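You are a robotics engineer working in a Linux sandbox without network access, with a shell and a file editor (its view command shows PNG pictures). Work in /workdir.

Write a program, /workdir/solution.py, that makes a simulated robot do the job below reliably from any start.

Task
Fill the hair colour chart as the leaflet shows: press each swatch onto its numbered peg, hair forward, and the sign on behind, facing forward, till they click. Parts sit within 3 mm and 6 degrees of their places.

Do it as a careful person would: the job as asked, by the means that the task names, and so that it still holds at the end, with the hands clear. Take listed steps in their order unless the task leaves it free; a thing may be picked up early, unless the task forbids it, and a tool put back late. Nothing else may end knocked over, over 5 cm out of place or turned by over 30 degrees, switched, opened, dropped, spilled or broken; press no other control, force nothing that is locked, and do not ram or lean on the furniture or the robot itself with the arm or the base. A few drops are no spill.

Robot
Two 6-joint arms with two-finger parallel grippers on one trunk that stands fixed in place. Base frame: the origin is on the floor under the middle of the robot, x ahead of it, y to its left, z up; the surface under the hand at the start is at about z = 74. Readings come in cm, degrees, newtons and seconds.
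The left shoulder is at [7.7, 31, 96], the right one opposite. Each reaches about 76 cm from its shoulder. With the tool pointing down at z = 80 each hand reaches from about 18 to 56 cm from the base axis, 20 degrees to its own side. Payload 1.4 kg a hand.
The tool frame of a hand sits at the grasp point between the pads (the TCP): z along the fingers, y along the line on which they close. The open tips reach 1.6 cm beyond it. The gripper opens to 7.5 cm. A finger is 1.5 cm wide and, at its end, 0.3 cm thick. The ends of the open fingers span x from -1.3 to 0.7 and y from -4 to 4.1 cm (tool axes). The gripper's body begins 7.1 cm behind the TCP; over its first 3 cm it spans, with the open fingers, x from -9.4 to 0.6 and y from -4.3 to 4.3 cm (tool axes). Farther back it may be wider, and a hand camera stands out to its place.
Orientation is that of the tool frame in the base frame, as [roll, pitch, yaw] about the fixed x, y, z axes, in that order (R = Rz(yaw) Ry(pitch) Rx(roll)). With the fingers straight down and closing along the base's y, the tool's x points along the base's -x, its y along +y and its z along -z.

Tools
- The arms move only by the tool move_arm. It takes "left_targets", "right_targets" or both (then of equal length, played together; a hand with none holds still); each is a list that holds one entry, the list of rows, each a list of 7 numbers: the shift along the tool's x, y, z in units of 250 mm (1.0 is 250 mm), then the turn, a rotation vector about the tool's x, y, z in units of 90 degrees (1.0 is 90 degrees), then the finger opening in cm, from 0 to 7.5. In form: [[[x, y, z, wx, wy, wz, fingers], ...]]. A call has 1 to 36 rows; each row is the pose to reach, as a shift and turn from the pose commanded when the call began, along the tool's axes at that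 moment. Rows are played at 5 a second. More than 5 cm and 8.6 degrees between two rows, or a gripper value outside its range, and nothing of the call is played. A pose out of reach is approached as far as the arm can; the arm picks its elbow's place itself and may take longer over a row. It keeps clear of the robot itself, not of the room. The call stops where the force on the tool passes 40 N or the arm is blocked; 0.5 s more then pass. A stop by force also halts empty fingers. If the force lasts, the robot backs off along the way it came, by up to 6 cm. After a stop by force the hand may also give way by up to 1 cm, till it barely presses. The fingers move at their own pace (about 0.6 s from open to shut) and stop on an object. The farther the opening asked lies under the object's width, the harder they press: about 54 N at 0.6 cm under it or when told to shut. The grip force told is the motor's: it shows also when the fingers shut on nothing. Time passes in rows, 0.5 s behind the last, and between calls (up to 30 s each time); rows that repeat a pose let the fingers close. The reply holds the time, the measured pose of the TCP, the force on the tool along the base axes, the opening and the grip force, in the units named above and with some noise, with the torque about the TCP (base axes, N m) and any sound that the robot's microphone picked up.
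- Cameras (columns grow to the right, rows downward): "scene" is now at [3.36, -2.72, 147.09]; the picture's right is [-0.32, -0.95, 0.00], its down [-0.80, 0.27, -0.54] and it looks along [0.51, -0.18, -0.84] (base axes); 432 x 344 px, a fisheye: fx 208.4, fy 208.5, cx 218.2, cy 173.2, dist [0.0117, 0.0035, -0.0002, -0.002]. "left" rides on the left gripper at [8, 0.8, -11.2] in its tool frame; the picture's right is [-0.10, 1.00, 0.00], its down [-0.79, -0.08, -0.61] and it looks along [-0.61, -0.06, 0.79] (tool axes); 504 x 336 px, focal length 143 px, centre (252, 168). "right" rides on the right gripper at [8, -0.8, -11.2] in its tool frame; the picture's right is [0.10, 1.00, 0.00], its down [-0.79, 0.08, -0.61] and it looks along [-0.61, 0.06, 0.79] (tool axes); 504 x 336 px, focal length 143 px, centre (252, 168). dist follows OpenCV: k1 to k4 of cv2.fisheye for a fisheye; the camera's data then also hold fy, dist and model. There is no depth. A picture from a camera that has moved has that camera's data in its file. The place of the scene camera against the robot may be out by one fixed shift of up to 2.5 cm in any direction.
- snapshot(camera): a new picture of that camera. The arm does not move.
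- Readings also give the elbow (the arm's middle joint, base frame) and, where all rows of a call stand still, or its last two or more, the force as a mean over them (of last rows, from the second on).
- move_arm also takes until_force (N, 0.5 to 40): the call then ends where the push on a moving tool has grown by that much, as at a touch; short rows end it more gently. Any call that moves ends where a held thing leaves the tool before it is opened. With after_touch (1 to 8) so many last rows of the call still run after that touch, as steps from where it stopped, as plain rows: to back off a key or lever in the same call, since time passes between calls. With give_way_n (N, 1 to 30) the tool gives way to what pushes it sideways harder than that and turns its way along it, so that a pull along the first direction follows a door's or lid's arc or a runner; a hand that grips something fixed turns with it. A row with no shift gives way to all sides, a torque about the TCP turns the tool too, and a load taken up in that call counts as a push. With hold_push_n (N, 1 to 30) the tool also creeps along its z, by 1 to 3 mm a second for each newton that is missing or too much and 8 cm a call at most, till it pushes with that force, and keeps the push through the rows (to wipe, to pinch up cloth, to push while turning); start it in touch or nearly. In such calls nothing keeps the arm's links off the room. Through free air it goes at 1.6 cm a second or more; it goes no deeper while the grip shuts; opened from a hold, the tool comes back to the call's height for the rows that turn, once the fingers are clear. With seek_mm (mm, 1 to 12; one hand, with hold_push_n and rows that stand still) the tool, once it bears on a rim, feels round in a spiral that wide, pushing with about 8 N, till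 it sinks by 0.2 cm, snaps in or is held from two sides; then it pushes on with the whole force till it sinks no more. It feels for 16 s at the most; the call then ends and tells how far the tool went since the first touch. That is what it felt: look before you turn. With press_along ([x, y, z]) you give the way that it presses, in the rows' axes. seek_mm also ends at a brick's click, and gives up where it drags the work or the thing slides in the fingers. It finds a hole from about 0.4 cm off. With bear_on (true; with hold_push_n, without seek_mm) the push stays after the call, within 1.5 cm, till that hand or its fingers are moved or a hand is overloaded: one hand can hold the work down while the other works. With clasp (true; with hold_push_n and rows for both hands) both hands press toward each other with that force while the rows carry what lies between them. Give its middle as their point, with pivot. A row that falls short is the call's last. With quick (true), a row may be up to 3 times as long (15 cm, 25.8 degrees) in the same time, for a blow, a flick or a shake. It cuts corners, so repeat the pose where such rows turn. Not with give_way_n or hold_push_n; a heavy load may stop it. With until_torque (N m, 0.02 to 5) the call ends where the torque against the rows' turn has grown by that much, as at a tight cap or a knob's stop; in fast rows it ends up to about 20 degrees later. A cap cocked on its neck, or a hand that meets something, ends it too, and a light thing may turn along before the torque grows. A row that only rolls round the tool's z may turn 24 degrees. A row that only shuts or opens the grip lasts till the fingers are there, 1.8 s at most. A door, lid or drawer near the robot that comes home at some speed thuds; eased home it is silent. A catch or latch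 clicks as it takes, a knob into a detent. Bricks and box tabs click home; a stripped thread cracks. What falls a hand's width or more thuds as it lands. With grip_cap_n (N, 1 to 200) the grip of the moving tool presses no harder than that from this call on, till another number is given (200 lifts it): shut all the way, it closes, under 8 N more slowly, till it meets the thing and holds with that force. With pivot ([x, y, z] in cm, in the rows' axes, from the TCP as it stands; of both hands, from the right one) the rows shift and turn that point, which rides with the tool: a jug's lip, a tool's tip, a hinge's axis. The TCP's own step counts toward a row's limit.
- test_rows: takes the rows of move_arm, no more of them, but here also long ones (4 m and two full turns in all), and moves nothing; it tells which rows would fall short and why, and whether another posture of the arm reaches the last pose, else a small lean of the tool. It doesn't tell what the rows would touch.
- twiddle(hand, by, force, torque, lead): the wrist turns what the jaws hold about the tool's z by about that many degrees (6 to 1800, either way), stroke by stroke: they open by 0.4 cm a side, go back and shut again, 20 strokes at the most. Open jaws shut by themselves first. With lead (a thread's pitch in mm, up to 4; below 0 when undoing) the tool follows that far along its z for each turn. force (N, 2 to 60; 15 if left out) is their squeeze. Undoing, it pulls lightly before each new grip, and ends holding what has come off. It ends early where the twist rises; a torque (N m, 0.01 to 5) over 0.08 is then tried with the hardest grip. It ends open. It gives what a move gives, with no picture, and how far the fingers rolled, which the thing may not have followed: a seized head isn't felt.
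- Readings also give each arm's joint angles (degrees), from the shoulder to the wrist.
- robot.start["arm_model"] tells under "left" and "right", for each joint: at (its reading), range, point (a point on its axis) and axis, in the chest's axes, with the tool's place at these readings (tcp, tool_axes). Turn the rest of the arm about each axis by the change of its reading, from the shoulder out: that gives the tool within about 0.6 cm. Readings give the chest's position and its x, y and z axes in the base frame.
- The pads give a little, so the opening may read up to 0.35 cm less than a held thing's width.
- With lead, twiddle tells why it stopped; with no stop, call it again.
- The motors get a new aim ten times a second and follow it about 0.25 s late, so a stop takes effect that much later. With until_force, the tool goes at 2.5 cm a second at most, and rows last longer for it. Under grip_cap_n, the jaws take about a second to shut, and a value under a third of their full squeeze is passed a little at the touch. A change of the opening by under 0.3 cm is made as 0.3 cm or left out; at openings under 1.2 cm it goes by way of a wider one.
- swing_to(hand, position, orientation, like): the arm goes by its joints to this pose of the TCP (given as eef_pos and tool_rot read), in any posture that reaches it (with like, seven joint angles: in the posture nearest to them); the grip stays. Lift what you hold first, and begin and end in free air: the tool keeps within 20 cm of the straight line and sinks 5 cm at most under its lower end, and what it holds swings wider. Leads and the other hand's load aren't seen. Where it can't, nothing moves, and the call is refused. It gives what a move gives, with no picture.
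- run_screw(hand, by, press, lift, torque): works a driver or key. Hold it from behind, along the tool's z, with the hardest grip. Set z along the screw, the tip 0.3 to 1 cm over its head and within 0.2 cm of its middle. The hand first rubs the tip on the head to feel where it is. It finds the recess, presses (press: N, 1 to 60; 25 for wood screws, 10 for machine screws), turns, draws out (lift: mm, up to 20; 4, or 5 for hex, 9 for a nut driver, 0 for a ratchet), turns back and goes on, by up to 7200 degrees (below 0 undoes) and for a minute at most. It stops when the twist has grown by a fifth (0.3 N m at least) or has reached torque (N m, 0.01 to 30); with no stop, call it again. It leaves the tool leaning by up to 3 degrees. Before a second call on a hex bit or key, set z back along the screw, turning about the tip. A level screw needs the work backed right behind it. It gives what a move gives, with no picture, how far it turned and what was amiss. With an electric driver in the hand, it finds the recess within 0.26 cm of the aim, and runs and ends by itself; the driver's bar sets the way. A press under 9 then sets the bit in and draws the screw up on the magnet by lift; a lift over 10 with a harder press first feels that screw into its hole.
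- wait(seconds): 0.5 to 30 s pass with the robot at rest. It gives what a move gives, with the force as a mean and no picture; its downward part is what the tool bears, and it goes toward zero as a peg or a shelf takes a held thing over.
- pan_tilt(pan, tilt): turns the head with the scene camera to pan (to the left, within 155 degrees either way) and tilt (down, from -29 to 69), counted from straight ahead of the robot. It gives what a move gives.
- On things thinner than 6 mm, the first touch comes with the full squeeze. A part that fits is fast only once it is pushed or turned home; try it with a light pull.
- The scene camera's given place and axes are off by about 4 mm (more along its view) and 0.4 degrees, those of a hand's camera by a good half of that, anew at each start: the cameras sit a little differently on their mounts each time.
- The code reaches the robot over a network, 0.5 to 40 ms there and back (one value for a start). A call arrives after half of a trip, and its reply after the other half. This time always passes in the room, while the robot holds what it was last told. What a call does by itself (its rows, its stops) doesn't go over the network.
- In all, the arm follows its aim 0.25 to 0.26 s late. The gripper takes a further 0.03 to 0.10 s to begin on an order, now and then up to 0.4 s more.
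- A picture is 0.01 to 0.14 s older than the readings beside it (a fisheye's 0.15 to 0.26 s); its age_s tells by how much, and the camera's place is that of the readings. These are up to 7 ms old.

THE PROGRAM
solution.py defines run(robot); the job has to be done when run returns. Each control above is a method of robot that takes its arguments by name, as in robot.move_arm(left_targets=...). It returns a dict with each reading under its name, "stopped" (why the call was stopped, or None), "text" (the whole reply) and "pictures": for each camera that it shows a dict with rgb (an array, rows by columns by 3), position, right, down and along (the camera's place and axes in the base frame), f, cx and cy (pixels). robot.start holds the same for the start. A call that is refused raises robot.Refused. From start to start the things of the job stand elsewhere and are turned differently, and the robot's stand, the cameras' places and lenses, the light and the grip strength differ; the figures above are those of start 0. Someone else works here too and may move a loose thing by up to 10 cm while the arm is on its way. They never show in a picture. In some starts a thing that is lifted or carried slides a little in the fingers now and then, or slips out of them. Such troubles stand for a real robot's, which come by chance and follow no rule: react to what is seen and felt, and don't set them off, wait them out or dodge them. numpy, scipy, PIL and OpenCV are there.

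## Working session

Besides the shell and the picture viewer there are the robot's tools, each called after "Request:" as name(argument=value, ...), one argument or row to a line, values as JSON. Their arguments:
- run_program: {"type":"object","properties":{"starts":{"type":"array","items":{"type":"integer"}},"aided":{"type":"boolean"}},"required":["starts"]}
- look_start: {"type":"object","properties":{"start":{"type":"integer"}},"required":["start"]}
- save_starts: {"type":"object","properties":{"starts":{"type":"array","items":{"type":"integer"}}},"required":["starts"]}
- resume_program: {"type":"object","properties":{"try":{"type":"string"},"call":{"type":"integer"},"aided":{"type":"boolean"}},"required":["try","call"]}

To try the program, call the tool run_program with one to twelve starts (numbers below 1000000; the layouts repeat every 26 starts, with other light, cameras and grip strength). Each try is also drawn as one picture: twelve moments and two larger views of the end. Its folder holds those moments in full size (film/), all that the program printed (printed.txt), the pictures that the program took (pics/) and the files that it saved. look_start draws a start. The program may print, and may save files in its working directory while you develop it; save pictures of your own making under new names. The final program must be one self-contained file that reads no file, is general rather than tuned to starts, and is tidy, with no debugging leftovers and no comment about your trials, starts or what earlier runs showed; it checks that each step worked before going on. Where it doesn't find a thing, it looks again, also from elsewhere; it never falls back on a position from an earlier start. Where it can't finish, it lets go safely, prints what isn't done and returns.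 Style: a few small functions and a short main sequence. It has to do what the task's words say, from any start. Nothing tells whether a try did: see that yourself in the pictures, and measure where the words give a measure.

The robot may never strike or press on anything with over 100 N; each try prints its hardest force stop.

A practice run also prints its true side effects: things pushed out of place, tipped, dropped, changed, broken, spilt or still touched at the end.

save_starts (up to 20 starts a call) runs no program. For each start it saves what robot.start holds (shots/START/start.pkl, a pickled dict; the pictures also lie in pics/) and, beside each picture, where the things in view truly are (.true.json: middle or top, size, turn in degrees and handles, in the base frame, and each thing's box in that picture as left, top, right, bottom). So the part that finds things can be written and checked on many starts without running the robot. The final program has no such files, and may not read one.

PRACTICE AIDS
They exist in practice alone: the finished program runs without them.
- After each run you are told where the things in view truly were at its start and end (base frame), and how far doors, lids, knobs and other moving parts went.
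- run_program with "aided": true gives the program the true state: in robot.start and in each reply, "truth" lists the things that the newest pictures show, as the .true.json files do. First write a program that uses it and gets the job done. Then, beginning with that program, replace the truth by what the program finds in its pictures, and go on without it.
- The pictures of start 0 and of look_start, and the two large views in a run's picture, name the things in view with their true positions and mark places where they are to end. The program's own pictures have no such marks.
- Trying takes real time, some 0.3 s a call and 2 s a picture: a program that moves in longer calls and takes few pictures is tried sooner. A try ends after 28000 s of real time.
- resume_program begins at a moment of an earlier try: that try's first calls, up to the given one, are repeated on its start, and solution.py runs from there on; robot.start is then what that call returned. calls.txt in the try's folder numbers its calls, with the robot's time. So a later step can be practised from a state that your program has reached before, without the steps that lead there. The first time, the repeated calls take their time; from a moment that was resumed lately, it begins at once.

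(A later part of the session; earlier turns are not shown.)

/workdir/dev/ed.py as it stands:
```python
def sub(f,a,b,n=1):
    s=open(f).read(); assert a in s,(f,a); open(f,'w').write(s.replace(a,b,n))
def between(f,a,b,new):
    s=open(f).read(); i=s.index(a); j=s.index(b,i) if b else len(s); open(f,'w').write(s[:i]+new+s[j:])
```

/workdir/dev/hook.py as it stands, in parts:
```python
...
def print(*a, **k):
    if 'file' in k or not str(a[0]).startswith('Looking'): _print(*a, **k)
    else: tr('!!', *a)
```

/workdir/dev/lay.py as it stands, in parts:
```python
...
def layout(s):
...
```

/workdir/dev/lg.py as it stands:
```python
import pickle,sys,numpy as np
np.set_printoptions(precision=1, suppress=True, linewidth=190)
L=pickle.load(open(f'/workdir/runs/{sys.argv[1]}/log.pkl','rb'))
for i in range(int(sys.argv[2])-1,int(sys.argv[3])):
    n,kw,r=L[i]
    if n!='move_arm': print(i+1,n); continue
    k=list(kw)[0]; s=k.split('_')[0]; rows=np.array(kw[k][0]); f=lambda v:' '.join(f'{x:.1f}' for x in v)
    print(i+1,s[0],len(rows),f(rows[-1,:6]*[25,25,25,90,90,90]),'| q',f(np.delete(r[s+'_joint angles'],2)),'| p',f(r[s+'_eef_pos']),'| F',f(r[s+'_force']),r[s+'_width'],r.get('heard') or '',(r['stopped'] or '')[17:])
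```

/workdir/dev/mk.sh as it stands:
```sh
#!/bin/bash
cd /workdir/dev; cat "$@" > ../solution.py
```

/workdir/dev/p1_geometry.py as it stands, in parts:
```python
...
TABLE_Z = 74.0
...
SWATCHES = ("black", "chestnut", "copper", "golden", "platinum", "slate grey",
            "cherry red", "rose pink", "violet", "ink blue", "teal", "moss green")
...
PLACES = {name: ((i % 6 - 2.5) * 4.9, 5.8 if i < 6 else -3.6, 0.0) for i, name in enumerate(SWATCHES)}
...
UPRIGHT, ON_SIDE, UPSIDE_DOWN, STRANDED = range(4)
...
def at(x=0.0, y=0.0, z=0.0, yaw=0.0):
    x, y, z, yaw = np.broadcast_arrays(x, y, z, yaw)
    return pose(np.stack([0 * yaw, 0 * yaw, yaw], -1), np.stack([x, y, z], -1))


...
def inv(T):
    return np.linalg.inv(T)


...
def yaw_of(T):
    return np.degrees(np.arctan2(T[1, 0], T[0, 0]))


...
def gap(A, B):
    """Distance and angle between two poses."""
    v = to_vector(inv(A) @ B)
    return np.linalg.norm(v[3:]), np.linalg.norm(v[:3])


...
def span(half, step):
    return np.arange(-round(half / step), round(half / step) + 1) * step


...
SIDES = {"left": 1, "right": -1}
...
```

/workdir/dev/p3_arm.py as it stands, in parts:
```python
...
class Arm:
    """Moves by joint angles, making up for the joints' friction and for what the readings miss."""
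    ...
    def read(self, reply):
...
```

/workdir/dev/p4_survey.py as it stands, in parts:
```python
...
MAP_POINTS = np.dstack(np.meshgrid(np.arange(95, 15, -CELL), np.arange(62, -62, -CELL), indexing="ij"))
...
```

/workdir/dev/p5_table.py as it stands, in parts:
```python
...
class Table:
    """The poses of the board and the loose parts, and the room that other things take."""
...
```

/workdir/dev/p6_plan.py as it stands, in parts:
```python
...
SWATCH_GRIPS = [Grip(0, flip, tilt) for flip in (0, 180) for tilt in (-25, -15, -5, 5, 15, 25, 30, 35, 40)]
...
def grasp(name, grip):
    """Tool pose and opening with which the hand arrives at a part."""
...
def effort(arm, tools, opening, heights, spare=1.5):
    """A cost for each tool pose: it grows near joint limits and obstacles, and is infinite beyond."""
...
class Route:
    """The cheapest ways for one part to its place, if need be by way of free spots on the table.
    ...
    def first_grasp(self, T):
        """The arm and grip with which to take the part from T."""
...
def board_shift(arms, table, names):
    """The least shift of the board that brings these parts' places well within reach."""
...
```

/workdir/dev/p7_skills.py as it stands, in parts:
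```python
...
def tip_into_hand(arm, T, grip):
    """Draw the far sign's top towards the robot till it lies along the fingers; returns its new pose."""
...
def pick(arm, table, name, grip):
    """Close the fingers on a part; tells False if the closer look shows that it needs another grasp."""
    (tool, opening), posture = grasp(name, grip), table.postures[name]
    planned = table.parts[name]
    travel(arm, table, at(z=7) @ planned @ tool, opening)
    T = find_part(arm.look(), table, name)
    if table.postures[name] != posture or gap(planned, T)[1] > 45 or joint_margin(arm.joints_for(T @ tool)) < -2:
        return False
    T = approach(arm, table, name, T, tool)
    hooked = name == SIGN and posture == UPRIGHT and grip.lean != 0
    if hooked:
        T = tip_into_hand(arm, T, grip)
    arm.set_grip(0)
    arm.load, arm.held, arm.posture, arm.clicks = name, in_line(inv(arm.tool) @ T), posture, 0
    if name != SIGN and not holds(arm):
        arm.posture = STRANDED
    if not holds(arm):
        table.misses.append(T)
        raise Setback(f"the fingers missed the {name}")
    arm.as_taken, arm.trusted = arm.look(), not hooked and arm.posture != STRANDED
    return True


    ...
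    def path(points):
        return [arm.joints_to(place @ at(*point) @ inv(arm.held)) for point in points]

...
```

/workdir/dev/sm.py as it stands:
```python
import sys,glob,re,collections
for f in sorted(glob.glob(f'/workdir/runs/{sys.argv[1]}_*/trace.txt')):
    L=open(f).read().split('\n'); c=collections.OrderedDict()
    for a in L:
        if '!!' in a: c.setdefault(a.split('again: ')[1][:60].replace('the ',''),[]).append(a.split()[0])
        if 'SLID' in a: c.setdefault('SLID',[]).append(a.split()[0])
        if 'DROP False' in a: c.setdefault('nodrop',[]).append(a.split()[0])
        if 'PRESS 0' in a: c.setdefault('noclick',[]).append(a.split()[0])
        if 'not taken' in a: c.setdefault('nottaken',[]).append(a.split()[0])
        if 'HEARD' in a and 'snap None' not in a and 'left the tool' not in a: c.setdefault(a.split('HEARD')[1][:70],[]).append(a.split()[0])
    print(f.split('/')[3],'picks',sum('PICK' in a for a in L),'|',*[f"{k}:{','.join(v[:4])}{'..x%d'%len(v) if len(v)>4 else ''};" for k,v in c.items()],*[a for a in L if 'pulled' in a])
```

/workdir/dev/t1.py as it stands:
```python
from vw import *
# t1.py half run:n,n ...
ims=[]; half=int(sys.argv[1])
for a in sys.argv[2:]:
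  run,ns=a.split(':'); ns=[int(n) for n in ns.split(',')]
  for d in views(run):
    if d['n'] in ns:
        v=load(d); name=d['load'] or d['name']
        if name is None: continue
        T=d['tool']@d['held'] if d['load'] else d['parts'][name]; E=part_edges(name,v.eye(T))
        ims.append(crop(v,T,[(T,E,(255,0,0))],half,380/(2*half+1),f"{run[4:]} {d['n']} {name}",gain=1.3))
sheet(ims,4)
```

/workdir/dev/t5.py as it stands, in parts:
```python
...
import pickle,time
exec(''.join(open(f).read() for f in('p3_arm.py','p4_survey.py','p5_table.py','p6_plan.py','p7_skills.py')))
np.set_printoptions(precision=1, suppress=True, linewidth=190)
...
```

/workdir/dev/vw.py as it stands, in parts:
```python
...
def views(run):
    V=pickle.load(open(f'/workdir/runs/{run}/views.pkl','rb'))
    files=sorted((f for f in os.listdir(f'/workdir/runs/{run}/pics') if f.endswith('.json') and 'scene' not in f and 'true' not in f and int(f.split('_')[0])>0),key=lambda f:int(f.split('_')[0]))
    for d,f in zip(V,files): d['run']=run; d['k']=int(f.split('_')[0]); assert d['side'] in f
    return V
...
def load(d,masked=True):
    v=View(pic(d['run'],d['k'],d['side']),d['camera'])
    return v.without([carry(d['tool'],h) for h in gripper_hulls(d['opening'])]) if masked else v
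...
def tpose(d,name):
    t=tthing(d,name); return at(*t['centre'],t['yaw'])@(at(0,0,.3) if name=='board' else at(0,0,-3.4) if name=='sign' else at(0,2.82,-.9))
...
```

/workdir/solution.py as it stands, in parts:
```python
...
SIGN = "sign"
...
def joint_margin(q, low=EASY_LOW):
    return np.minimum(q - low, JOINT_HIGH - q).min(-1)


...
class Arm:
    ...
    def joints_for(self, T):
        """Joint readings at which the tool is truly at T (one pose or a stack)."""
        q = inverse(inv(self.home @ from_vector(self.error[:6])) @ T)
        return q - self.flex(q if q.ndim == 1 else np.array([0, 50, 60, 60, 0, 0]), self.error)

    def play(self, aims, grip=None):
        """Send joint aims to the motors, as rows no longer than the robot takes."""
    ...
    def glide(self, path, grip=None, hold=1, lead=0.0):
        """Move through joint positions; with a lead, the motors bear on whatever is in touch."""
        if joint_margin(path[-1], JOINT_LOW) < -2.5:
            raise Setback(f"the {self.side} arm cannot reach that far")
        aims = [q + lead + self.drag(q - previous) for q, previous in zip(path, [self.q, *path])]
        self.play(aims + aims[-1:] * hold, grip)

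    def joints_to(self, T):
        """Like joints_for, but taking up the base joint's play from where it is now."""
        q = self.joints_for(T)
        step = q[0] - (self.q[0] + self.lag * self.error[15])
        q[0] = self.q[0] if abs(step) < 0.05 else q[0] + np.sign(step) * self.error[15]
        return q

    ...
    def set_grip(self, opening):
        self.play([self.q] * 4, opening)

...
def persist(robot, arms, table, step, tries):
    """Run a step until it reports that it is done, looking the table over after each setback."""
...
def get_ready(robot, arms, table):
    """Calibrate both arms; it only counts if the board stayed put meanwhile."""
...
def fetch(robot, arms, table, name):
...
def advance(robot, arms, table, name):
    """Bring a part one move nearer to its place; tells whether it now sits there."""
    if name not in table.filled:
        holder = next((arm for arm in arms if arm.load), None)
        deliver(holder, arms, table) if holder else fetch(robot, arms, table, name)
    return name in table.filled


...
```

```bash
cd /workdir/dev; python sm.py 030; cut -c1-200 ../runs/030_start20/trace.txt | head -30; cat reach.py | head -40; cat lay.py
```

```text
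030_start13 picks 17 | nodrop:201,236; SLID:320,374;
030_start18 picks 24 | black has been moved:109; nottaken:215; noclick:351,366,381,396; nodrop:580,590;
030_start19 picks 19 | nodrop:206,212,218,272..x6; noclick:500,515;
030_start20 picks 3 | fingers missed black:116,135,153; no grasp brings black to its place:160,163,166,169..x26; 81 BOARD pulled [-0.  0.] 0 [-2.  0.]
030_start7 picks 26 | nodrop:604,612;
030_start9 picks 22 | black has been moved:86; right arm was stopped: stopped in row 11 (right hand): t:433;
7 survey [49.5   9.07] -89 missing [] tilted [] off ['black', 'slate grey']
41 calib left [ 0.12 -0.39  0.    1.02  0.21 -0.2   0.2  -0.12 -0.2   0.65  0.9  -3.85  0.03  0.08  0.3   0.18]
76 calib right [-0.3  -0.14  0.   -0.84 -0.11 -0.18  0.22 -0.56 -0.63 -2.77  0.51 -1.79  0.04  0.06  0.17  0.15]
81 survey [49.49  9.07] -89 missing [] tilted [] off ['black', 'slate grey']
81 BOARD pulled [-0.  0.] 0 [-2.  0.]
105 survey [47.46  9.1 ] -87 missing [] tilted [] off ['black', 'slate grey']
105 PICK black left (0, 0, 5, -24, 0, 0)
108  part ['1.00/30', '0.79/19', '1.00/30'] [21.56  0.1   0.32  0.03]  
111  part2 share 1.00/28 [ 0.11 -0.02 -0.02  0.04]
116   SETBACK in pick the fingers missed the black share 1.00/28
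116 !! Looking again: the fingers missed the black
123 survey [47.46  9.1 ] -87 missing [] tilted [] off ['black', 'slate grey']
123 PICK black left (0, 0, 5, -24, 0, 0)
127  part ['1.00/30', '0.96/23', '1.00/30'] [17.96  0.29  0.32  0.08]  
131  part2 share 1.00/27 [0.45 0.05 0.05 0.02]
135   SETBACK in pick the fingers missed the black share 1.00/27
135 !! Looking again: the fingers missed the black
142 survey [47.46  9.1 ] -87 missing [] tilted [] off ['black', 'slate grey']
142 PICK black left (0, 180, 40, -24, 20, 0)
146  part ['1.00/30', '0.96/23', '0.70/21'] [15.67  0.37  0.44  0.1 ]  
149  part2 share 1.00/30 [-0.22 -0.09  0.1   0.01]
153   SETBACK in pick the fingers missed the black share 1.00/30
153 !! Looking again: the fingers missed the black
160 survey [47.46  9.1 ] -87 missing [] tilted [] off ['black', 'slate grey']
160   SETBACK in advance no grasp brings the black to its place share 0.89/531
160 !! Looking again: no grasp brings the black to its place
163 survey [47.46  9.1 ] -87 missing [] tilted [] off ['black', 'slate grey']
163   SETBACK in advance no grasp brings the black to its place share 0.86/515
163 !! Looking again: no grasp brings the black to its place
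166 survey [47.46  9.1 ] -88 missing [] tilted [] off ['black', 'slate grey']
from lay import *
DOWN=pose((0,180,0))
def grasp_pose(flip,tilt,lean=0,skew=0):
    R=at(yaw=90*flip+skew)@pose((lean,0,0))@pose((0,-tilt,0))@DOWN
    low=carry(R,[(.6,0,1.6),(-.55,0,1.6)])[:,2].min(); mid=carry(R,(-.1,0,1.0))
    return at(-mid[0],-mid[1],.35-low)@R
H=[inv(at(6,30*s,96)) for s in(1,-1)]
G=np.array([grasp_pose(f,t) for f in(1,-1) for t in range(-30,41,5)])
GS=np.array([at(x,0,5.3)@at(yaw=90+90*f)@pose((0,-t,0))@DOWN for x in(-7,-5,-2.5,0,2.5,5,7) for f in(1,-1) for t in range(-45,46,15)])
GS0=np.array([at(x,0,5.3)@at(yaw=90+90*f)@pose((0,-t,0))@DOWN for x in(-2.5,0,2.5) for f in(1,-1) for t in range(-30,31,15)])
def ok(P,G): return np.array([np.minimum(joint_margin(inverse(h@P@G)),joint_margin(inverse(h@at(z=2)@P@G)))>2 for h in H])
if __name__=='__main__':
  for s in range(26):
    L=layout(s); B=L['board']; out=[]
    def need(test):
        for d in range(0,14):
            if test(at(-d)@B): return d
    sw=need(lambda B:all(ok(B@at(*PLACES[n]),G).any() for n in SWATCHES))
    sg=need(lambda B:ok(B@at(*PLACES[SIGN]),GS).any()); sg0=need(lambda B:ok(B@at(*PLACES[SIGN]),GS0).any())
    B=at(-sw)@B; direct=sum((ok(B@at(*PLACES[n]),G)&ok(L[n],G)).any() for n in SWATCHES)
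    hard=[]
    for n in SWATCHES:
        if not ok(L[n],G).any():
            c=sorted((abs(l)+abs(k),l,k) for l in range(-40,41,5) for k in range(-40,41,5) if ok(L[n],np.array([grasp_pose(f,t,l,k) for f in(1,-1) for t in (-30,-15,0,15,30,40)])).any())
            hard.append((n,c[0][1:] if c else None))
    t=L['sign_t']; S=L[SIGN]; r=[np.hypot(*(p[:2]-(6,-30))) for p in carry(S,[(-8,0,0),(0,0,0),(8,0,0)])]
    print(s,'board',B[:2,3].round(0)+(sw,0),round(yaw_of(B)),'pull sw',sw,'sign',sg,sg0,'direct',direct,'hard',hard,'sign r',np.round(r),round(yaw_of(S)))
import json,glob,numpy as np,cv2,sys
exec(open('/workdir/dev/p1_geometry.py').read()+open('/workdir/dev/p2_vision.py').read())
def things(s):
    d={}
    for f in glob.glob(f'/workdir/shots/{s}/pics/*.true.json'):
        for t in json.load(open(f))['things']: d[t['name']]=t
    return d
def layout(s):
    L={}
    for n,t in things(s).items():
        T=at(*t['centre'],t['yaw'])
        if 'board' in n: L['board']=T@at(0,0,.3)
        elif 'sign' in n: L[SIGN]=T@at(0,0,-3.4); L['sign_t']=t
        elif 'swatch' in n: L[n.replace(' hair swatch','')]=T@at(0,2.82,-.9)
        else: L[n]=t
    return L
if __name__=='__main__':
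    k=3.0; ims=[]
    for s in range(26):
        L=layout(s); im=np.full((int(70*k),int(110*k),3),255,np.uint8)
        P=lambda p:np.round(np.c_[(55-p[:,1])*k,(92-p[:,0])*k]).astype(np.int32)
        def poly(T,p,c,fill=True):
            h=cv2.convexHull(P(carry(T,p))); (cv2.fillConvexPoly(im,h,c) if fill else cv2.polylines(im,[h],True,c))
        for sg in(1,-1):
            for r in(50,62): cv2.circle(im,tuple(map(int,P(np.array([[6,30*sg]]))[0])),int(r*k),(200,220,200))
        poly(L['board'],corners((0,0,0),BOARD_SIZE),(0,0,0),False)
        for n in SWATCHES:
            poly(L['board']@at(*PLACES[n]),corners((0,0,0),PEG_SIZE),(0,0,0))
            if n in L: poly(L[n],hair_hull(n),(120,180,250)); poly(L[n],corners((0,0,0),CLIP_SIZE),(0,0,200))
        poly(L['board']@at(*PLACES[SIGN]),corners((0,0,0),SIGN_FOOT),(200,0,200),False)
        if SIGN in L: poly(L[SIGN],corners((0,0,0),SIGN_FOOT),(200,0,200))
        cv2.putText(im,f'{s} n={len(L)}',(3,12),0,.45,(0,0,0)); ims.append(im)
    ims+=[ims[0]*0]*4
    cv2.imwrite('/tmp/a.png',np.vstack([np.hstack(ims[i:i+5]) for i in range(0,30,5)]))
```

```bash
cd /workdir/runs; python - <<'E'
import glob,re,collections
res=collections.defaultdict(list)
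for f in sorted(glob.glob('0[123][0-9]_*/trace.txt')):
    if int(f[:3])<18: continue
    L=open(f).read().split('\n')
    for i,l in enumerate(L):
        m=re.search(r'PICK (.*) (left|right) \((.*)\)',l)
        if m and m[1]!='sign':
            g=[int(x) for x in m[3].split(',')]
            nxt=L[i+1:i+6]; out='?'
            for x in nxt:
                if 'POSTURE' in x: out='skip';break
                if ' held ' in x: out='ok';break
                if 'missed' in x: out='miss';break
                if 'not taken' in x or 'SETBACK' in x: out='other';break
            res[abs(g[3]),out].append(f[:11].strip('/t')+':'+l.split()[0])
for k in sorted(res): print(k,len(res[k]),res[k][:8] if k[0]>=16 or k[1]=='miss' else '')
E
cd ../dev; python lg.py 030_start20 108 117; python lg.py 030_start20 131 136; python t1.py 50 030_start20:108,111,127,131
```

```text
(0, 'miss') 1 ['020_start6:113']
(0, 'ok') 709 
(0, 'other') 91 
(0, 'skip') 190 
(8, 'ok') 6 
(8, 'other') 19 
(8, 'skip') 5 
(16, 'ok') 10 ['019_start0:351', '020_start8:298', '020_start8:372', '020_start8:521', '023_start11:112', '023_start14:469', '027_start18:192', '027_start18:659']
(16, 'other') 11 ['027_start19:1362', '027_start19:1419', '028_start18:646', '028_start18:658', '028_start18:670', '028_start18:682', '028_start18:694', '028_start18:706']
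(16, 'skip') 9 ['028_start18:1441', '029_start18:490', '029_start18:562', '029_start18:565', '029_start18:594', '029_start18:665', '029_start18:668', '029_start19:429']
(24, 'miss') 3 ['030_start20:105', '030_start20:123', '030_start20:142']
(24, 'skip') 6 ['027_start19:1319', '027_start19:1331', '027_start19:1343', '027_start19:1355', '027_start19:1367', '028_start18:1436']
108 snapshot
109 l 5 0.8 2.0 3.8 -3.4 -9.1 -19.1 | q -18.0 61.2 56.6 42.5 106.8 113.7 | p 62.3 49.3 80.1 | F -6.2 -2.0 0.6 4.38  
110 l 1 -0.2 -0.3 -0.4 0.4 0.4 -0.1 | q -18.1 61.2 56.6 42.4 106.7 113.7 | p 62.3 49.4 80.2 | F -1.2 -0.7 0.1 4.38  
111 snapshot
112 l 2 0.3 1.4 2.4 -0.5 -0.6 0.2 | q -18.0 62.3 58.1 39.8 106.8 113.7 | p 62.2 49.3 78.5 | F 1.1 0.3 0.8 4.38  
113 l 2 0.2 0.7 1.5 -0.0 0.1 0.0 | q -18.0 64.3 58.8 37.6 106.8 113.7 | p 62.2 49.3 76.6 | F -1.1 -0.4 1.3 4.38  
114 l 1 0.3 -2.0 -1.9 2.7 1.1 -0.8 | q -18.0 64.1 58.2 37.3 106.9 113.7 | p 62.6 49.4 77.2 | F 5.1 1.4 -1.0 4.38  
115 l 1 -0.6 1.9 1.8 -2.6 -1.1 0.6 | q -18.1 64.3 58.6 37.0 106.9 113.9 | p 62.5 49.5 76.9 | F -2.9 -1.8 1.4 4.38  
116 l 4 0.1 -0.9 -0.8 0.9 0.6 -0.4 | q -18.2 63.8 58.4 36.3 106.8 113.9 | p 62.9 49.8 77.5 | F 1.2 0.5 0.3 0.0  
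117 l 4 0.1 -0.8 -0.4 1.1 0.5 -0.5 | q -18.2 63.8 58.5 36.2 106.8 113.9 | p 62.9 49.8 77.5 | F 0.8 -0.4 0.5 2.99  
131 snapshot
132 l 2 -0.0 1.3 2.4 -0.7 -0.8 -0.7 | q -19.7 68.8 45.6 43.5 104.2 106.3 | p 64.2 50.8 78.6 | F 0.4 0.1 1.3 4.4  
133 l 2 0.3 0.8 1.5 -0.0 0.1 0.6 | q -19.7 70.2 47.0 41.6 104.1 106.2 | p 63.8 50.7 76.6 | F -4.1 -2.2 2.6 4.4  
134 l 1 -0.0 -0.6 -0.2 0.9 -0.0 -0.4 | q -19.7 70.7 45.9 41.7 104.3 106.2 | p 64.1 50.8 76.7 | F 1.7 0.5 -0.8 4.4  
135 l 4 0.0 -0.2 -0.6 -0.1 0.4 -0.2 | q -19.7 70.3 46.0 41.0 104.2 106.3 | p 64.5 50.9 77.2 | F -1.6 0.2 0.6 0.0  
136 l 4 0.1 -0.5 -0.3 0.9 0.3 -0.3 | q -19.7 70.3 46.4 40.7 104.2 106.3 | p 64.4 50.9 77.1 | F -0.1 0.6 -0.5 2.99  
```

```bash
cd /workdir/dev; cat > t22.py <<'E'
from vw import *
import glob
for f in sorted(glob.glob('/workdir/runs/0[123][0-9]_*/views.pkl')):
    run=f.split('/')[3]
    if int(run[:3]) not in (15,18,19,20,23,30): continue
    V=pickle.load(open(f,'rb')); s=int(run.split('start')[1])%26; L=layout(s); done=set(); out=[]
    for d in V:
        if d['load']: done.add(d['load'])
        if not d['truth']: continue
        for n in PLACES:
            if n in done or n not in L: continue
            try: T=tpose(d,n)
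            except Exception: continue
            if gap(T,L[n])[0]>1.5: out.append(f"{n}@{d['n']} {L[n][:2,3].round()}->{T[:2,3].round()} {round(yaw_of(inv(L[n])@T))}"); done.add(n)
    if out: print(run,out)
E
python t22.py; cat > t23.py <<'E'
from lay import *
import pickle,time
exec(''.join(open(f).read() for f in('p3_arm.py','p4_survey.py','p5_table.py','p6_plan.py')))
class R: start=pickle.load(open('../shots/2/start.pkl','rb'))
arms=[Arm(R,s) for s in SIDES]
for s in range(26):
    L=layout(s); tb=Table(); tb.board=L['board']; tb.parts={n:L[n] for n in PLACES}; out=[]
    tb.board=at(*board_shift(arms,tb,PLACES))@tb.board
    for n in SWATCHES:
        if min(np.linalg.norm((L[n]-a.home)[:2,3]) for a in arms)>54:
            try:
                arm,g=Route(arms,tb,n).first_grasp(tb.parts[n])
                if g.lean: out.append(f'{n} r{np.linalg.norm((L[n]-arm.home)[:2,3]):.0f} t{g.tilt} l{g.lean} s{g.skew}')
            except Setback: out.append(n+' NONE')
        del tb.parts[n]; tb.filled.append(n)
    if out: print(s,out)
E
python t23.py
```

```text
015_start0 ['copper@250 [54. 22.]->[39.  6.] -124', 'golden@320 [ 55. -31.]->[ 57. -26.] -16']
015_start13 ['black@89 [66. 37.]->[68. 42.] -17', 'moss green@567 [ 45. -22.]->[ 39. -21.] -81']
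015_start2 ['black@115 [62. 38.]->[53. 41.] -7', 'platinum@278 [50. 21.]->[29. -7.] -82', 'cherry red@356 [56. 26.]->[44. 20.] 59', 'sign@640 [ 79. -22.]->[ 81. -22.] 2']
015_start5 ['black@148 [57. 34.]->[ 31. -17.] -84', 'chestnut@255 [ 57. -18.]->[ 45. -14.] 120', 'slate grey@475 [ 54. -36.]->[ 27. -15.] 148']
018_start1 ['ink blue@328 [ 56. -32.]->[ 62. -26.] -8']
018_start5 ['slate grey@333 [ 54. -36.]->[ 52. -42.] 23']
019_start3 ['platinum@260 [58. 18.]->[66. 15.] 3']
020_start2 ['slate grey@297 [ 55. -27.]->[ 58. -19.] -17']
020_start8 ['copper@183 [42. 21.]->[46. 27.] -24']
023_start15 ['ink blue@242 [ 48. -22.]->[ 50. -27.] 14']
030_start19 ['moss green@154 [ 48. -21.]->[ 45. -26.] 18']
030_start20 ['black@127 [63. 50.]->[64. 52.] -7']
030_start9 ['black@86 [65. 34.]->[68. 25.] 11']
0 ['cherry red r65 t40 l-16 s10']
1 ['cherry red r64 t40 l-8 s0']
3 ['black r62 t40 l8 s0']
11 ['black r59 t40 l-8 s0']
15 ['slate grey r56 t25 l8 s0']
21 ['ink blue r55 t15 l-8 s0']
22 ['black r55 t5 l8 s0', 'platinum r66 t40 l-16 s10']
```

```bash
cd /workdir/dev; cat > t24.py <<'E'
from lay import *
import pickle,time,collections
exec(''.join(open(f).read() for f in('p3_arm.py','p4_survey.py','p5_table.py','p6_plan.py')))
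class R: start=pickle.load(open('../shots/2/start.pkl','rb'))
arms=[Arm(R,s) for s in SIDES]; rng=np.random.default_rng(0); c=collections.Counter(); bare=np.full(MAP_POINTS.shape[:2],TABLE_Z,np.float32); rs=collections.defaultdict(list)
G={l:np.array([grasp('black',g._replace(lean=a*l,skew=k))[0] for g in SWATCH_GRIPS for k in span(20,10) for a in (1,-1)]) for l in (0,8,16,24,32)}
for s in range(26):
    L=layout(s)
    for n in SWATCHES:
        for k in range(12):
            a=rng.uniform(0,2*np.pi); d=rng.uniform(5,10); T=at(d*np.cos(a),d*np.sin(a))@L[n]@at(yaw=rng.uniform(-25,25))
            l=next((l for l in G if any(np.isfinite(effort(arm,T@G[l],4.4,bare)).any() for arm in arms)),None)
            c[l]+=1; rs[l].append(min(np.linalg.norm((T-a.home)[:2,3]) for a in arms))
print(c,{l:np.percentile(r,[10,50,90]).round() for l,r in rs.items()})
r=[min(np.linalg.norm((T@at(y=-2.82)-a.home)[:2,3]) for a in arms) for s in range(26) for n,T in layout(s).items() if n in SWATCHES]; print(np.sort(r)[-12:].round(1))
E
python t24.py
```

```text
Counter({0: 3575, 16: 38, 24: 37, None: 36, 32: 32, 8: 26}) {0: array([34., 47., 60.]), 8: array([59., 65., 65.]), 24: array([66., 67., 68.]), None: array([69., 70., 72.]), 16: array([64., 66., 66.]), 32: array([68., 68., 69.])}
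[59.6 60.1 60.3 60.4 60.9 61.5 61.6 61.6 62.6 63.5 64.2 64.5]
```

```bash
cd /workdir/dev; cat > /tmp/e.py <<'E'
import sys; sys.path.insert(0,'/workdir/dev')
from ed import *
sub('p7_skills.py','''    if table.postures[name] != posture or gap(planned, T)[1] > 45 or joint_margin(arm.joints_for(T @ tool)) < -2:
        return False''','''    turned = gap(planned, T)[1] > (8 if grip.lean or grip.skew else 45)
    if turned or table.postures[name] != posture or joint_margin(arm.joints_for(T @ tool)) < -2:
        return False''')
sub('p7_skills.py','''        T = tip_into_hand(arm, T, grip)
    arm.set_grip(0)
''','''        T = tip_into_hand(arm, T, grip)
    if name != SIGN and grip.lean:      # the lower finger has to stay on the table, or the upper one misses the clip
        arm.glide([arm.joints_to(at(z=-0.035 * abs(grip.lean)) @ T @ tool)] * 2, 3.6, 0)
        arm.play([arm.aim] * 3, 0)
    arm.set_grip(0)
''')
E
python /tmp/e.py; cat > ex12.py <<'E'
def run(robot):
    global SWATCH_SLANTS
    arms, table = [Arm(robot, side) for side in SIDES], Table()
    persist(robot, arms, table, lambda: get_ready(robot, arms, table), 4)
    normal = SWATCH_SLANTS
    for i, name in enumerate(SWATCHES):
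        SWATCH_SLANTS = [(s * (24, 32)[i % 2], k) for s in (1, -1) for k in span(20, 10)]
        persist(robot, arms, table, lambda: fetch(robot, arms, table, name) or any(a.load for a in arms), 2)
        SWATCH_SLANTS = normal
        persist(robot, arms, table, lambda: advance(robot, arms, table, name), 8)
E
./mk.sh p[1-8]_*.py ex12.py hook.py; python -c "import ast;ast.parse(open('/workdir/solution.py').read())"
```

```text
(no output)
```

Request:
run_program(
  starts=[13,20],
  aided=true,
)

```text
start 13: the program ran to its end; ended at 1571 s after 958 calls; force stops 0; side effects: none; picture: runs/031_start13/film.png
truly, at the start (base frame, cm): colour chart board middle [43.7, -1.8, 75.1], turned -91.0 degrees; rose pink hair swatch middle [43.6, 22.5, 74.9], turned -105.0 degrees; copper hair swatch middle [39.3, 28.3, 74.9], turned -95.0 degrees; teal hair swatch middle [45.9, 37.7, 74.9], turned -60.0 degrees; platinum hair swatch middle [57.9, 19.8, 74.9], turned -86.0 degrees; cherry red hair swatch middle [54.6, 25.0, 74.9], turned -79.0 degrees; black hair swatch middle [63.8, 38.7, 74.9], turned -118.0 degrees; moss green hair swatch middle [47.5, -21.9, 74.9], turned 82.0 degrees; golden hair swatch middle [37.1, -23.8, 74.9], turned -127.0 degrees; violet hair swatch middle [42.4, -39.5, 74.9], turned -85.0 degrees; chestnut hair swatch middle [61.7, -16.3, 74.9], turned -82.0 degrees; ink blue hair swatch middle [58.1, -28.8, 74.9], turned -98.0 degrees; slate grey hair swatch middle [53.5, -36.9, 74.9], turned -104.0 degrees; hair colour sign middle [72.0, -22.2, 77.4], turned -91.0 degrees
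truly, at the end (base frame, cm): colour chart board middle [43.7, -1.8, 75.1], turned -91.0 degrees; rose pink hair swatch middle [37.4, 5.5, 76.3], turned -90.0 degrees; copper hair swatch middle [46.7, 0.5, 76.3], turned -91.0 degrees; teal hair swatch middle [37.1, -9.1, 76.3], turned -91.0 degrees; platinum hair swatch middle [46.5, -9.2, 76.3], turned -92.0 degrees; cherry red hair swatch middle [37.5, 10.5, 76.3], turned -90.0 degrees; black hair swatch middle [46.9, 10.3, 76.3], turned -91.0 degrees; moss green hair swatch middle [37.0, -14.0, 76.3], turned -91.0 degrees; golden hair swatch middle [46.6, -4.4, 76.3], turned -91.0 degrees; violet hair swatch middle [37.3, 0.7, 76.3], turned -91.0 degrees; chestnut hair swatch middle [46.8, 5.4, 76.3], turned -90.0 degrees; ink blue hair swatch middle [37.2, -4.2, 76.3], turned -91.0 degrees; slate grey hair swatch middle [46.4, -14.2, 76.3], turned -91.0 degrees; hair colour sign middle [72.0, -22.2, 77.4], turned -91.0 degrees; colour chart leaflet middle [75.4, 10.0, 87.3], turned -86.0 degrees

start 20: the program ran to its end; ended at 1474 s after 965 calls; force stops 1, the hardest at 50 N; side effects: none; picture: runs/031_start20/film.png
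truly, at the start (base frame, cm): colour chart board middle [48.9, 9.3, 75.1], turned -88.0 degrees; rose pink hair swatch middle [43.9, 32.5, 74.9], turned -79.0 degrees; copper hair swatch middle [47.1, 39.0, 74.9], turned -91.0 degrees; teal hair swatch middle [46.1, 45.3, 74.9], turned -89.0 degrees; platinum hair swatch middle [60.6, 31.1, 74.9], turned -77.0 degrees; cherry red hair swatch middle [59.7, 37.5, 74.9], turned -81.0 degrees; black hair swatch middle [64.7, 48.4, 74.9], turned 48.0 degrees; moss green hair swatch middle [39.9, -10.8, 74.9], turned -70.0 degrees; golden hair swatch middle [44.6, -17.3, 74.9], turned -102.0 degrees; violet hair swatch middle [39.6, -24.4, 74.9], turned -59.0 degrees; chestnut hair swatch middle [52.7, -10.6, 74.9], turned -80.0 degrees; ink blue hair swatch middle [55.8, -17.0, 74.9], turned -89.0 degrees; slate grey hair swatch middle [63.5, -28.1, 74.9], turned 110.0 degrees; hair colour sign middle [72.9, -17.7, 77.4], turned -94.0 degrees
truly, at the end (base frame, cm): colour chart board middle [45.8, 9.6, 75.1], turned -87.0 degrees; rose pink hair swatch middle [39.1, 16.6, 76.3], turned -86.0 degrees; copper hair swatch middle [48.7, 12.2, 76.3], turned -87.0 degrees; teal hair swatch middle [39.8, 1.9, 76.3], turned -86.0 degrees; platinum hair swatch middle [49.2, 2.4, 76.3], turned -88.0 degrees; cherry red hair swatch middle [38.8, 21.5, 76.3], turned -86.0 degrees; black hair swatch middle [48.2, 22.0, 76.3], turned -87.0 degrees; moss green hair swatch middle [40.0, -3.0, 76.3], turned -86.0 degrees; golden hair swatch middle [48.9, 7.3, 76.3], turned -87.0 degrees; violet hair swatch middle [39.3, 11.7, 76.3], turned -86.0 degrees; chestnut hair swatch middle [48.5, 17.0, 76.3], turned -85.0 degrees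; ink blue hair swatch middle [39.6, 6.8, 76.3], turned -87.0 degrees; slate grey hair swatch middle [49.4, -2.4, 76.3], turned -88.0 degrees; hair colour sign middle [72.9, -17.7, 77.4], turned -94.0 degrees; colour chart leaflet middle [81.4, 17.5, 87.3], turned -97.0 degrees
```

```bash
cd /workdir/dev; python sm.py 031; for r in 031_start13 031_start20; do grep -E "PICK|held|!!|STAGE|PRESS|DROP|SLID|POSTURE" ../runs/$r/trace.txt | awk '{ if ($2=="PICK") printf "\n%s %s %s %s|", $1,$3,$(NF-2),$(NF-1); else if ($2=="held") printf " held %s", $3; else if ($2=="DROP") printf " D%s", substr($3,1,1); else if ($2=="PRESS") printf " P%s",$3; else if ($2=="!!") printf " !%s %s", $6,$7; else if ($2=="STAGE") printf " stage"; else printf " %s", ($NF=="SLID"?"SLID":"POSTURE")}' | grep -E " -?(24|32),"; done
```

```text
031_start13 picks 30 | nodrop:107,114,121,131..x24; fingers missed chestnut:180,199; fingers missed golden:332,350; nottaken:475; fingers missed slate grey:486; fingers missed rose pink:613,633; fingers missed ink blue:766,785; fingers missed moss green:889,907;
031_start20 picks 32 | nottaken:110,502,524,914; fingers missed chestnut:154,172; nodrop:257,597,603,610..x12; fingers missed golden:285,305;  None stopped in row 2 (left hand): the arm was blocked; the commanded:393,400,431,438..x5; noclick:401,418,439,461;  None stopped in row 2 (left hand): the force on the tool passed its l:460; fingers missed slate grey:513; fingers missed rose pink:633,651; fingers missed ink blue:732,750; fingers missed moss green:886,904; 81 BOARD pulled [-0.  0.] 0 [-2.  0.]
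82 black 24, 0,| held 2.53 DF DF DF DF stage
169 chestnut 32, 0,| !fingers missed
187 chestnut -32, 0,| !fingers missed
241 copper 24, 0,| held 2.53 DF DF DF DF stage
320 golden 32, 0,| !fingers missed
339 golden 32, 0,| !fingers missed
392 platinum 24, 0,| held 2.53 DF DF DF DF stage
472 slate -32, 0,|
475 slate 32, 0,| !fingers missed
521 cherry -24, 0,| held 2.52 DF DF DF DF stage
602 rose 32, 0,| !fingers missed
620 rose 32, 0,| !fingers missed
672 violet 24, 0,| held 2.53 DF DF DF DF stage
754 ink 32, 0,| !fingers missed
773 ink 32, 0,| !fingers missed
819 teal 24, 0,| held 2.52 DF DF DF DT P1
878 moss 32, 0,| !fingers missed
896 moss 32, 0,| !fingers missed
107 black -24, 0,|
110 black -24, -10,| held 2.6 DT P1
143 chestnut -32, 0,| !fingers missed
161 chestnut -32, 0,| !fingers missed
234 copper 24, 0,| held 2.6 DF DT P1
274 golden -32, 0,| !fingers missed
293 golden -32, 0,| !fingers missed
364 platinum -24, 0,| held 2.53 DT P0 DT P0 DT P0 DT P0 stage
499 slate 32, 0,|
502 slate 32, 0,| !fingers missed
574 cherry -24, 0,| held 2.55 DF DF DF DT P1
622 rose 32, 0,| !fingers missed
640 rose 32, 0,| !fingers missed
687 violet -24, 0,| held 2.53 DT P1
721 ink 32, 0,| !fingers missed
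739 ink -32, 0,| !fingers missed
795 teal 24, 0,| held 2.57 DF DF DF DF stage
875 moss 32, 0,| !fingers missed
893 moss 32, 0,| !fingers missed
```

```bash
cd /workdir/dev; python - <<'E'
from ed import *
sub('p7_skills.py','''    hooked = name == SIGN and posture == UPRIGHT and grip.lean != 0
    if hooked:
''','''    if name == SIGN and posture == UPRIGHT and grip.lean:
''')
sub('p7_skills.py','not hooked and arm.posture != STRANDED','not grip.lean and arm.posture != STRANDED')
E
python lg.py 031_start20 384 402 | cut -c1-170;  python lg.py 031_start20 452 462 | cut -c1-170; awk '$1>=364 && $1<=470' ../runs/031_start20/trace.txt | grep -E "place|DROP|PRESS" | cut -c1-170
```

```text
384 l 1 1.1 0.2 0.8 -1.0 1.4 0.8 | q 34.0 56.2 63.6 37.8 105.8 30.2 | p 52.0 1.9 80.0 | F 0.8 0.4 -0.2 2.53  
385 snapshot
386 l 5 1.6 0.2 2.0 -0.7 0.9 0.2 | q 34.0 56.9 65.6 34.9 105.9 30.3 | p 51.9 1.9 78.7 | F -1.1 0.6 3.5 2.53  
387 l 3 4.1 1.2 2.2 -2.4 6.2 1.9 | q 34.2 57.0 65.6 34.9 105.8 30.3 | p 51.7 1.8 78.5 | F -0.6 1.0 10.2 2.53  
388 l 2 2.3 1.0 1.4 -1.9 3.9 0.8 | q 34.1 57.1 65.7 34.9 105.8 30.3 | p 51.7 1.9 78.4 | F 0.5 -2.0 16.9 2.53  
389 l 2 -0.2 -0.4 0.7 0.9 -0.9 -0.8 | q 34.0 57.2 65.7 34.8 105.8 30.4 | p 51.8 2.0 78.4 | F -4.3 2.7 18.0 2.53  
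390 l 2 0.4 -0.2 1.1 0.3 -0.0 0.1 | q 34.0 57.3 65.7 34.7 105.7 30.3 | p 51.7 1.9 78.3 | F -4.3 2.3 22.3 2.53  
391 l 2 -0.1 -0.2 1.1 0.7 -0.9 -1.2 | q 34.0 57.4 65.7 34.6 105.7 30.4 | p 51.8 1.9 78.2 | F -8.3 3.9 25.7 2.53  
392 l 2 1.2 0.3 0.9 -0.6 1.5 0.7 | q 34.0 57.8 65.7 34.4 105.6 30.2 | p 51.7 2.0 77.9 | F -6.1 1.6 28.2 2.53  
393 l 2 0.1 -0.1 0.8 0.3 -0.2 -1.1 | q 34.1 57.1 65.3 34.8 106.3 30.0 | p 52.0 1.9 78.7 | F 0.7 0.4 2.5 2.53  (left hand): the arm was blocked; the commanded pose is now 
394 l 3 3.8 1.2 2.0 -1.8 6.1 0.7 | q 34.0 57.2 65.5 34.8 105.8 30.4 | p 51.9 1.9 78.5 | F 1.5 -1.6 10.6 2.53  
395 l 2 0.4 -0.2 1.5 0.1 -0.6 0.1 | q 34.1 56.9 66.3 33.9 105.9 30.4 | p 51.8 1.9 78.4 | F -5.3 2.6 16.2 2.53  
396 l 2 1.5 0.3 2.5 -0.6 1.9 -0.2 | q 34.0 57.7 65.1 34.9 105.8 30.3 | p 51.9 1.9 78.2 | F -9.9 5.5 25.3 2.53  
397 l 2 -0.3 -0.3 0.1 0.8 -1.4 -0.9 | q 34.0 57.7 65.1 34.9 105.7 30.4 | p 51.9 1.9 78.2 | F -6.7 2.1 26.7 2.53  
398 l 2 0.4 -0.1 1.1 0.4 -0.2 -0.1 | q 34.0 57.4 66.2 33.7 105.7 30.4 | p 51.9 1.9 78.1 | F -10.3 3.3 29.9 2.53  
399 l 2 -0.4 -0.4 0.5 0.7 -1.0 -0.7 | q 33.9 58.3 65.6 32.4 105.7 30.3 | p 52.4 1.7 77.7 | F -10.8 6.4 29.3 2.53  
400 l 2 1.4 0.4 1.0 -0.6 1.4 -0.2 | q 34.0 57.5 65.4 33.0 106.4 30.0 | p 52.6 1.7 78.5 | F -0.5 0.0 1.8 2.53  (left hand): the arm was blocked; the commanded pose is now 
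401 l 1 0.0 -0.0 0.0 0.0 0.0 0.0 | q 34.0 57.5 65.4 32.9 106.3 30.1 | p 52.6 1.7 78.5 | F -1.6 1.5 2.7 2.53  
402 l 1 -1.4 -0.2 -1.9 0.6 -0.9 -0.4 | q 33.9 57.3 65.1 33.8 106.0 30.0 | p 52.4 1.8 78.7 | F 4.8 -2.8 -1.0 2.53  
452 l 2 -0.5 -0.2 0.4 0.9 -1.1 -1.2 | q 34.1 56.6 67.1 34.6 105.6 30.4 | p 51.3 2.2 78.3 | F -3.3 0.9 23.3 2.53  
453 l 2 1.5 0.3 1.6 -0.8 1.9 0.3 | q 34.1 56.6 67.3 34.4 105.6 30.5 | p 51.3 2.1 78.1 | F -5.8 2.6 26.9 2.53  
454 l 2 -0.2 -0.2 0.4 0.6 -0.8 -0.2 | q 34.1 57.1 66.9 34.7 105.6 30.5 | p 51.2 2.2 77.8 | F -9.5 6.0 28.5 2.53  
455 l 2 0.0 -0.1 0.8 0.4 -0.5 -0.5 | q 34.1 56.4 66.6 35.1 106.1 30.3 | p 51.4 2.2 78.6 | F 0.3 -0.2 2.0 2.53  (left hand): the arm was blocked; the commanded pose is now
456 l 3 4.6 1.1 2.7 -2.4 6.9 1.7 | q 34.2 56.6 66.6 35.1 105.8 30.4 | p 51.3 2.1 78.4 | F -3.7 1.5 13.2 2.53  
457 l 2 -0.8 -0.2 0.5 0.8 -2.1 -1.1 | q 34.1 56.7 66.4 35.2 105.9 30.5 | p 51.4 2.1 78.4 | F -4.1 2.6 15.1 2.53  
458 l 2 1.1 -0.0 1.5 -0.0 0.7 0.2 | q 34.1 56.8 66.5 34.9 105.8 30.2 | p 51.4 2.1 78.3 | F -4.5 1.5 21.6 2.53  
459 l 2 0.7 0.1 1.1 -0.1 0.7 -0.8 | q 34.2 56.9 66.6 34.8 105.9 30.4 | p 51.4 2.1 78.2 | F -5.9 2.6 25.8 2.53  
460 l 2 0.0 -0.0 1.0 0.4 -0.4 -0.5 | q 34.2 57.3 66.7 33.8 106.3 30.5 | p 51.6 2.0 78.0 | F 0.7 -0.2 3.3 2.53  (left hand): the force on the tool passed its limit at 50 N
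461 l 1 0.0 0.0 0.0 0.0 0.0 0.0 | q 34.2 57.2 66.7 33.8 106.3 30.5 | p 51.6 2.0 78.0 | F -1.2 -0.6 3.1 2.53  
462 l 1 -1.3 -0.2 -1.9 0.6 -0.9 -0.3 | q 34.2 57.0 66.4 34.3 106.0 30.5 | p 51.6 2.0 78.2 | F 2.8 -1.2 -2.8 2.53  
381  place share 1.00/146 [-0.72  0.16 -0.14 -0.43 -0.68  3.92] true[-0.39 -0.14  4.4   0.  ] tilt 1
385  place share 0.98/133 [-0.13 -0.08 -0.2   0.12  0.05  1.5 ] true[0.14 0.53 2.   0.  ] tilt 2
386  DROP True calls 1 [ 0.17 -0.25 -0.08  0.08  0.04  0.2 ]
401  PRESS 0 calls 15 [ 1.66 -0.8  -0.13  0.45  0.75 -0.03]
409  place share 0.97/134 [ 0.01  0.21 -0.07 -0.02  0.06  1.78] true[0.04 0.44 2.8  0.  ] tilt 8
410  DROP True calls 1 [-0.49  0.32 -0.06 -0.06 -0.11 -0.02]
418  PRESS 0 calls 8 [-0.81  0.48 -0.18 -0.1  -0.21 -0.54]
423  place share 0.98/134 [-0.2   0.15 -0.02 -0.07  0.15  1.41] true[-0.06  0.54  2.5   0.  ] tilt 8
424  DROP True calls 1 [-0.1   0.18  0.02 -0.1  -0.02  0.04]
439  PRESS 0 calls 15 [-0.06  0.16 -0.19 -0.1   0.16  0.02]
447  place share 0.98/144 [ 0.15 -0.06 -0.24  0.14 -0.3   1.83] true[0.12 0.13 2.9  0.  ] tilt 8
448  DROP True calls 1 [-0.23  0.18 -0.12 -0.03 -0.28  0.17]
461  PRESS 0 calls 13 [ 0.25  0.12  0.08  0.03 -0.23 -0.52]
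```

```bash
cd /workdir/dev; t(){ awk -v a=$2 -v b=$3 '$1>=a && $1<=b' ../runs/$1/trace.txt | grep -vE "match|load share|part2" | cut -c1-175; echo; }; t 030_start18 322 430; t 030_start19 470 535; t 030_start9 415 445
```

```text
323  part ['1.00/30', '0.92/22', '0.70/21'] [-21.52  -0.17   0.41   0.29]  
332  held 2.53 [ 0.04 -0.   -0.    0.   -0.01  0.07]
333 SEAT slate grey
336  place share 0.79/250 [ 0.75 -0.98 -0.73  0.3   0.17  3.04] true[ 0.33 -0.27  3.   -0.  ] tilt 1
340  place share 0.70/190 [ 0.09  0.03  0.29 -0.07  0.06  1.68] true[-0.03 -0.44  1.6   1.  ] tilt 1
343  DROP True calls 3 [-1.83 -0.2   0.36  0.22 -0.68  0.34]
351  PRESS 0 calls 8 [-2.13 -0.63  0.31  0.39 -0.78  0.1 ]
355  place share 0.70/186 [-0.08 -0.05  0.07 -0.   -0.09  1.53] true[ 0.11 -0.55  1.4  -0.  ] tilt 1
358  DROP True calls 3 [-1.7  -0.52  0.41  0.29 -0.64  0.34]
366  PRESS 0 calls 8 [-2.12 -0.57  0.68  0.42 -0.8   0.03]
370  place share 0.70/190 [-0.05  0.43 -0.06 -0.2   0.11  1.67] true[-0.07 -0.33  1.6  -0.  ] tilt 1
373  DROP True calls 3 [-1.81  0.04  0.48  0.13 -0.79  0.33]
381  PRESS 0 calls 8 [-2.27 -0.69  0.05  0.31 -0.73  0.04]
385  place share 0.69/181 [-0.16  0.23  0.13 -0.01 -0.36  1.57] true[ 0.09 -0.75  1.5  -0.  ] tilt 1
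388  DROP True calls 3 [-1.43 -0.23  0.17  0.11 -0.48  0.29]
396  PRESS 0 calls 8 [-1.88 -0.47  0.38  0.28 -0.82  0.03]
397 STAGE slate grey [ 36. -27.] 30
403 PICK slate grey right (0, 180, 5, 0, 0, 0)
406  part ['1.00/30', '0.83/20', '0.70/21'] [-0.57 -0.09 -0.38  0.17]  
414  held 2.53 [-0.12  0.   -0.   -0.   -0.1   0.08]
415 SEAT slate grey
419  place share 0.85/236 [ 0.34  0.   -0.2   0.05  0.29  3.4 ] true[0.12 0.15 3.3  1.  ] tilt 1
422  place share 0.85/220 [ 0.2  -0.42 -0.18  0.05  0.15  1.48] true[0.11 0.05 1.3  1.  ] tilt 1
423  DROP True calls 1 [-0.1   0.2  -0.25 -0.04  0.11  0.23]
426    HEARD snap None
427  PRESS 1 calls 4 [-0.11  0.23 -0.2  -0.06  0.08  0.16]

470 PICK ink blue right (0, 180, 25, 0, 0, 0)
473  part ['1.00/30', '0.75/18', '0.63/19'] [-7.8   0.11  0.09  0.13]  
481  held 2.52 [-0.2  -0.   -0.    0.   -0.17 -0.08]
482 SEAT ink blue
485  place share 0.99/182 [ 0.79 -0.03 -0.46  0.25  0.87  4.67] true[ 0.23  0.63  4.5  -1.  ] tilt 1
489  place share 0.98/174 [ 0.02 -0.05  0.07 -0.02  0.    1.33] true[-0.1  -0.22  1.2   0.  ] tilt 0
492  DROP True calls 3 [-1.94  0.42  0.41 -0.29 -0.81  0.43]
500  PRESS 0 calls 8 [-2.68 -0.35  0.85  0.07 -1.12  0.04]
504  place share 0.98/170 [ 0.31 -0.35 -0.01  0.07  0.1   1.66] true[-0.03 -0.01  1.4   0.  ] tilt 3
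507  DROP True calls 3 [-1.96  0.2   0.4  -0.17 -0.88  0.36]
515  PRESS 0 calls 8 [-2.19 -0.3   0.57  0.1  -1.04  0.04]
520  place share 0.98/175 [ 0.23 -0.01  0.    0.14  0.24  1.53] true[0.05 0.11 1.3  0.  ] tilt 3
521  DROP True calls 1 [ 0.18 -0.08  0.1   0.04 -0.07  0.28]
524    HEARD snap None
525  PRESS 1 calls 4 [-0.2  -0.6  -0.02  0.03  0.2   0.08]
529 PICK teal left (0, 0, 5, 0, 0, 0)
532  part ['1.00/30', '0.83/20', '1.00/30'] [-3.77 -0.22 -0.03  0.07]  

415  PRESS 1 calls 5 [-0.14 -0.41  0.12  0.07  0.17 -0.03]
420 PICK violet right (0, 0, 5, 0, 0, 0)
423  part ['1.00/30', '0.83/20', '0.97/29'] [1.66 0.07 0.19 0.05]  
431  held 2.53 [ 0.23 -0.   -0.    0.    0.16  0.09]
432 SEAT violet
433    HEARD thud stopped in row 11 (right hand): the held thing left the tool; the commanded pose is now the measured one
433   SETBACK in seat the right arm was stopped: stopped in row 11 (right hand): the held thing left the tool; the commanded pose is now the measured one share 1.00/30
433 !! Looking again: the right arm was stopped: stopped in row 11 (right hand): the held thing left the tool; the commanded pose is now the measured one
440 survey [42.57 -4.55] -11 missing [] tilted [] off []
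440 PICK violet right (0, 0, 5, 0, 0, 0)
443  part ['1.00/30', '0.79/19', '1.00/30'] [ 2.77 -0.04  0.07  0.02]  
```

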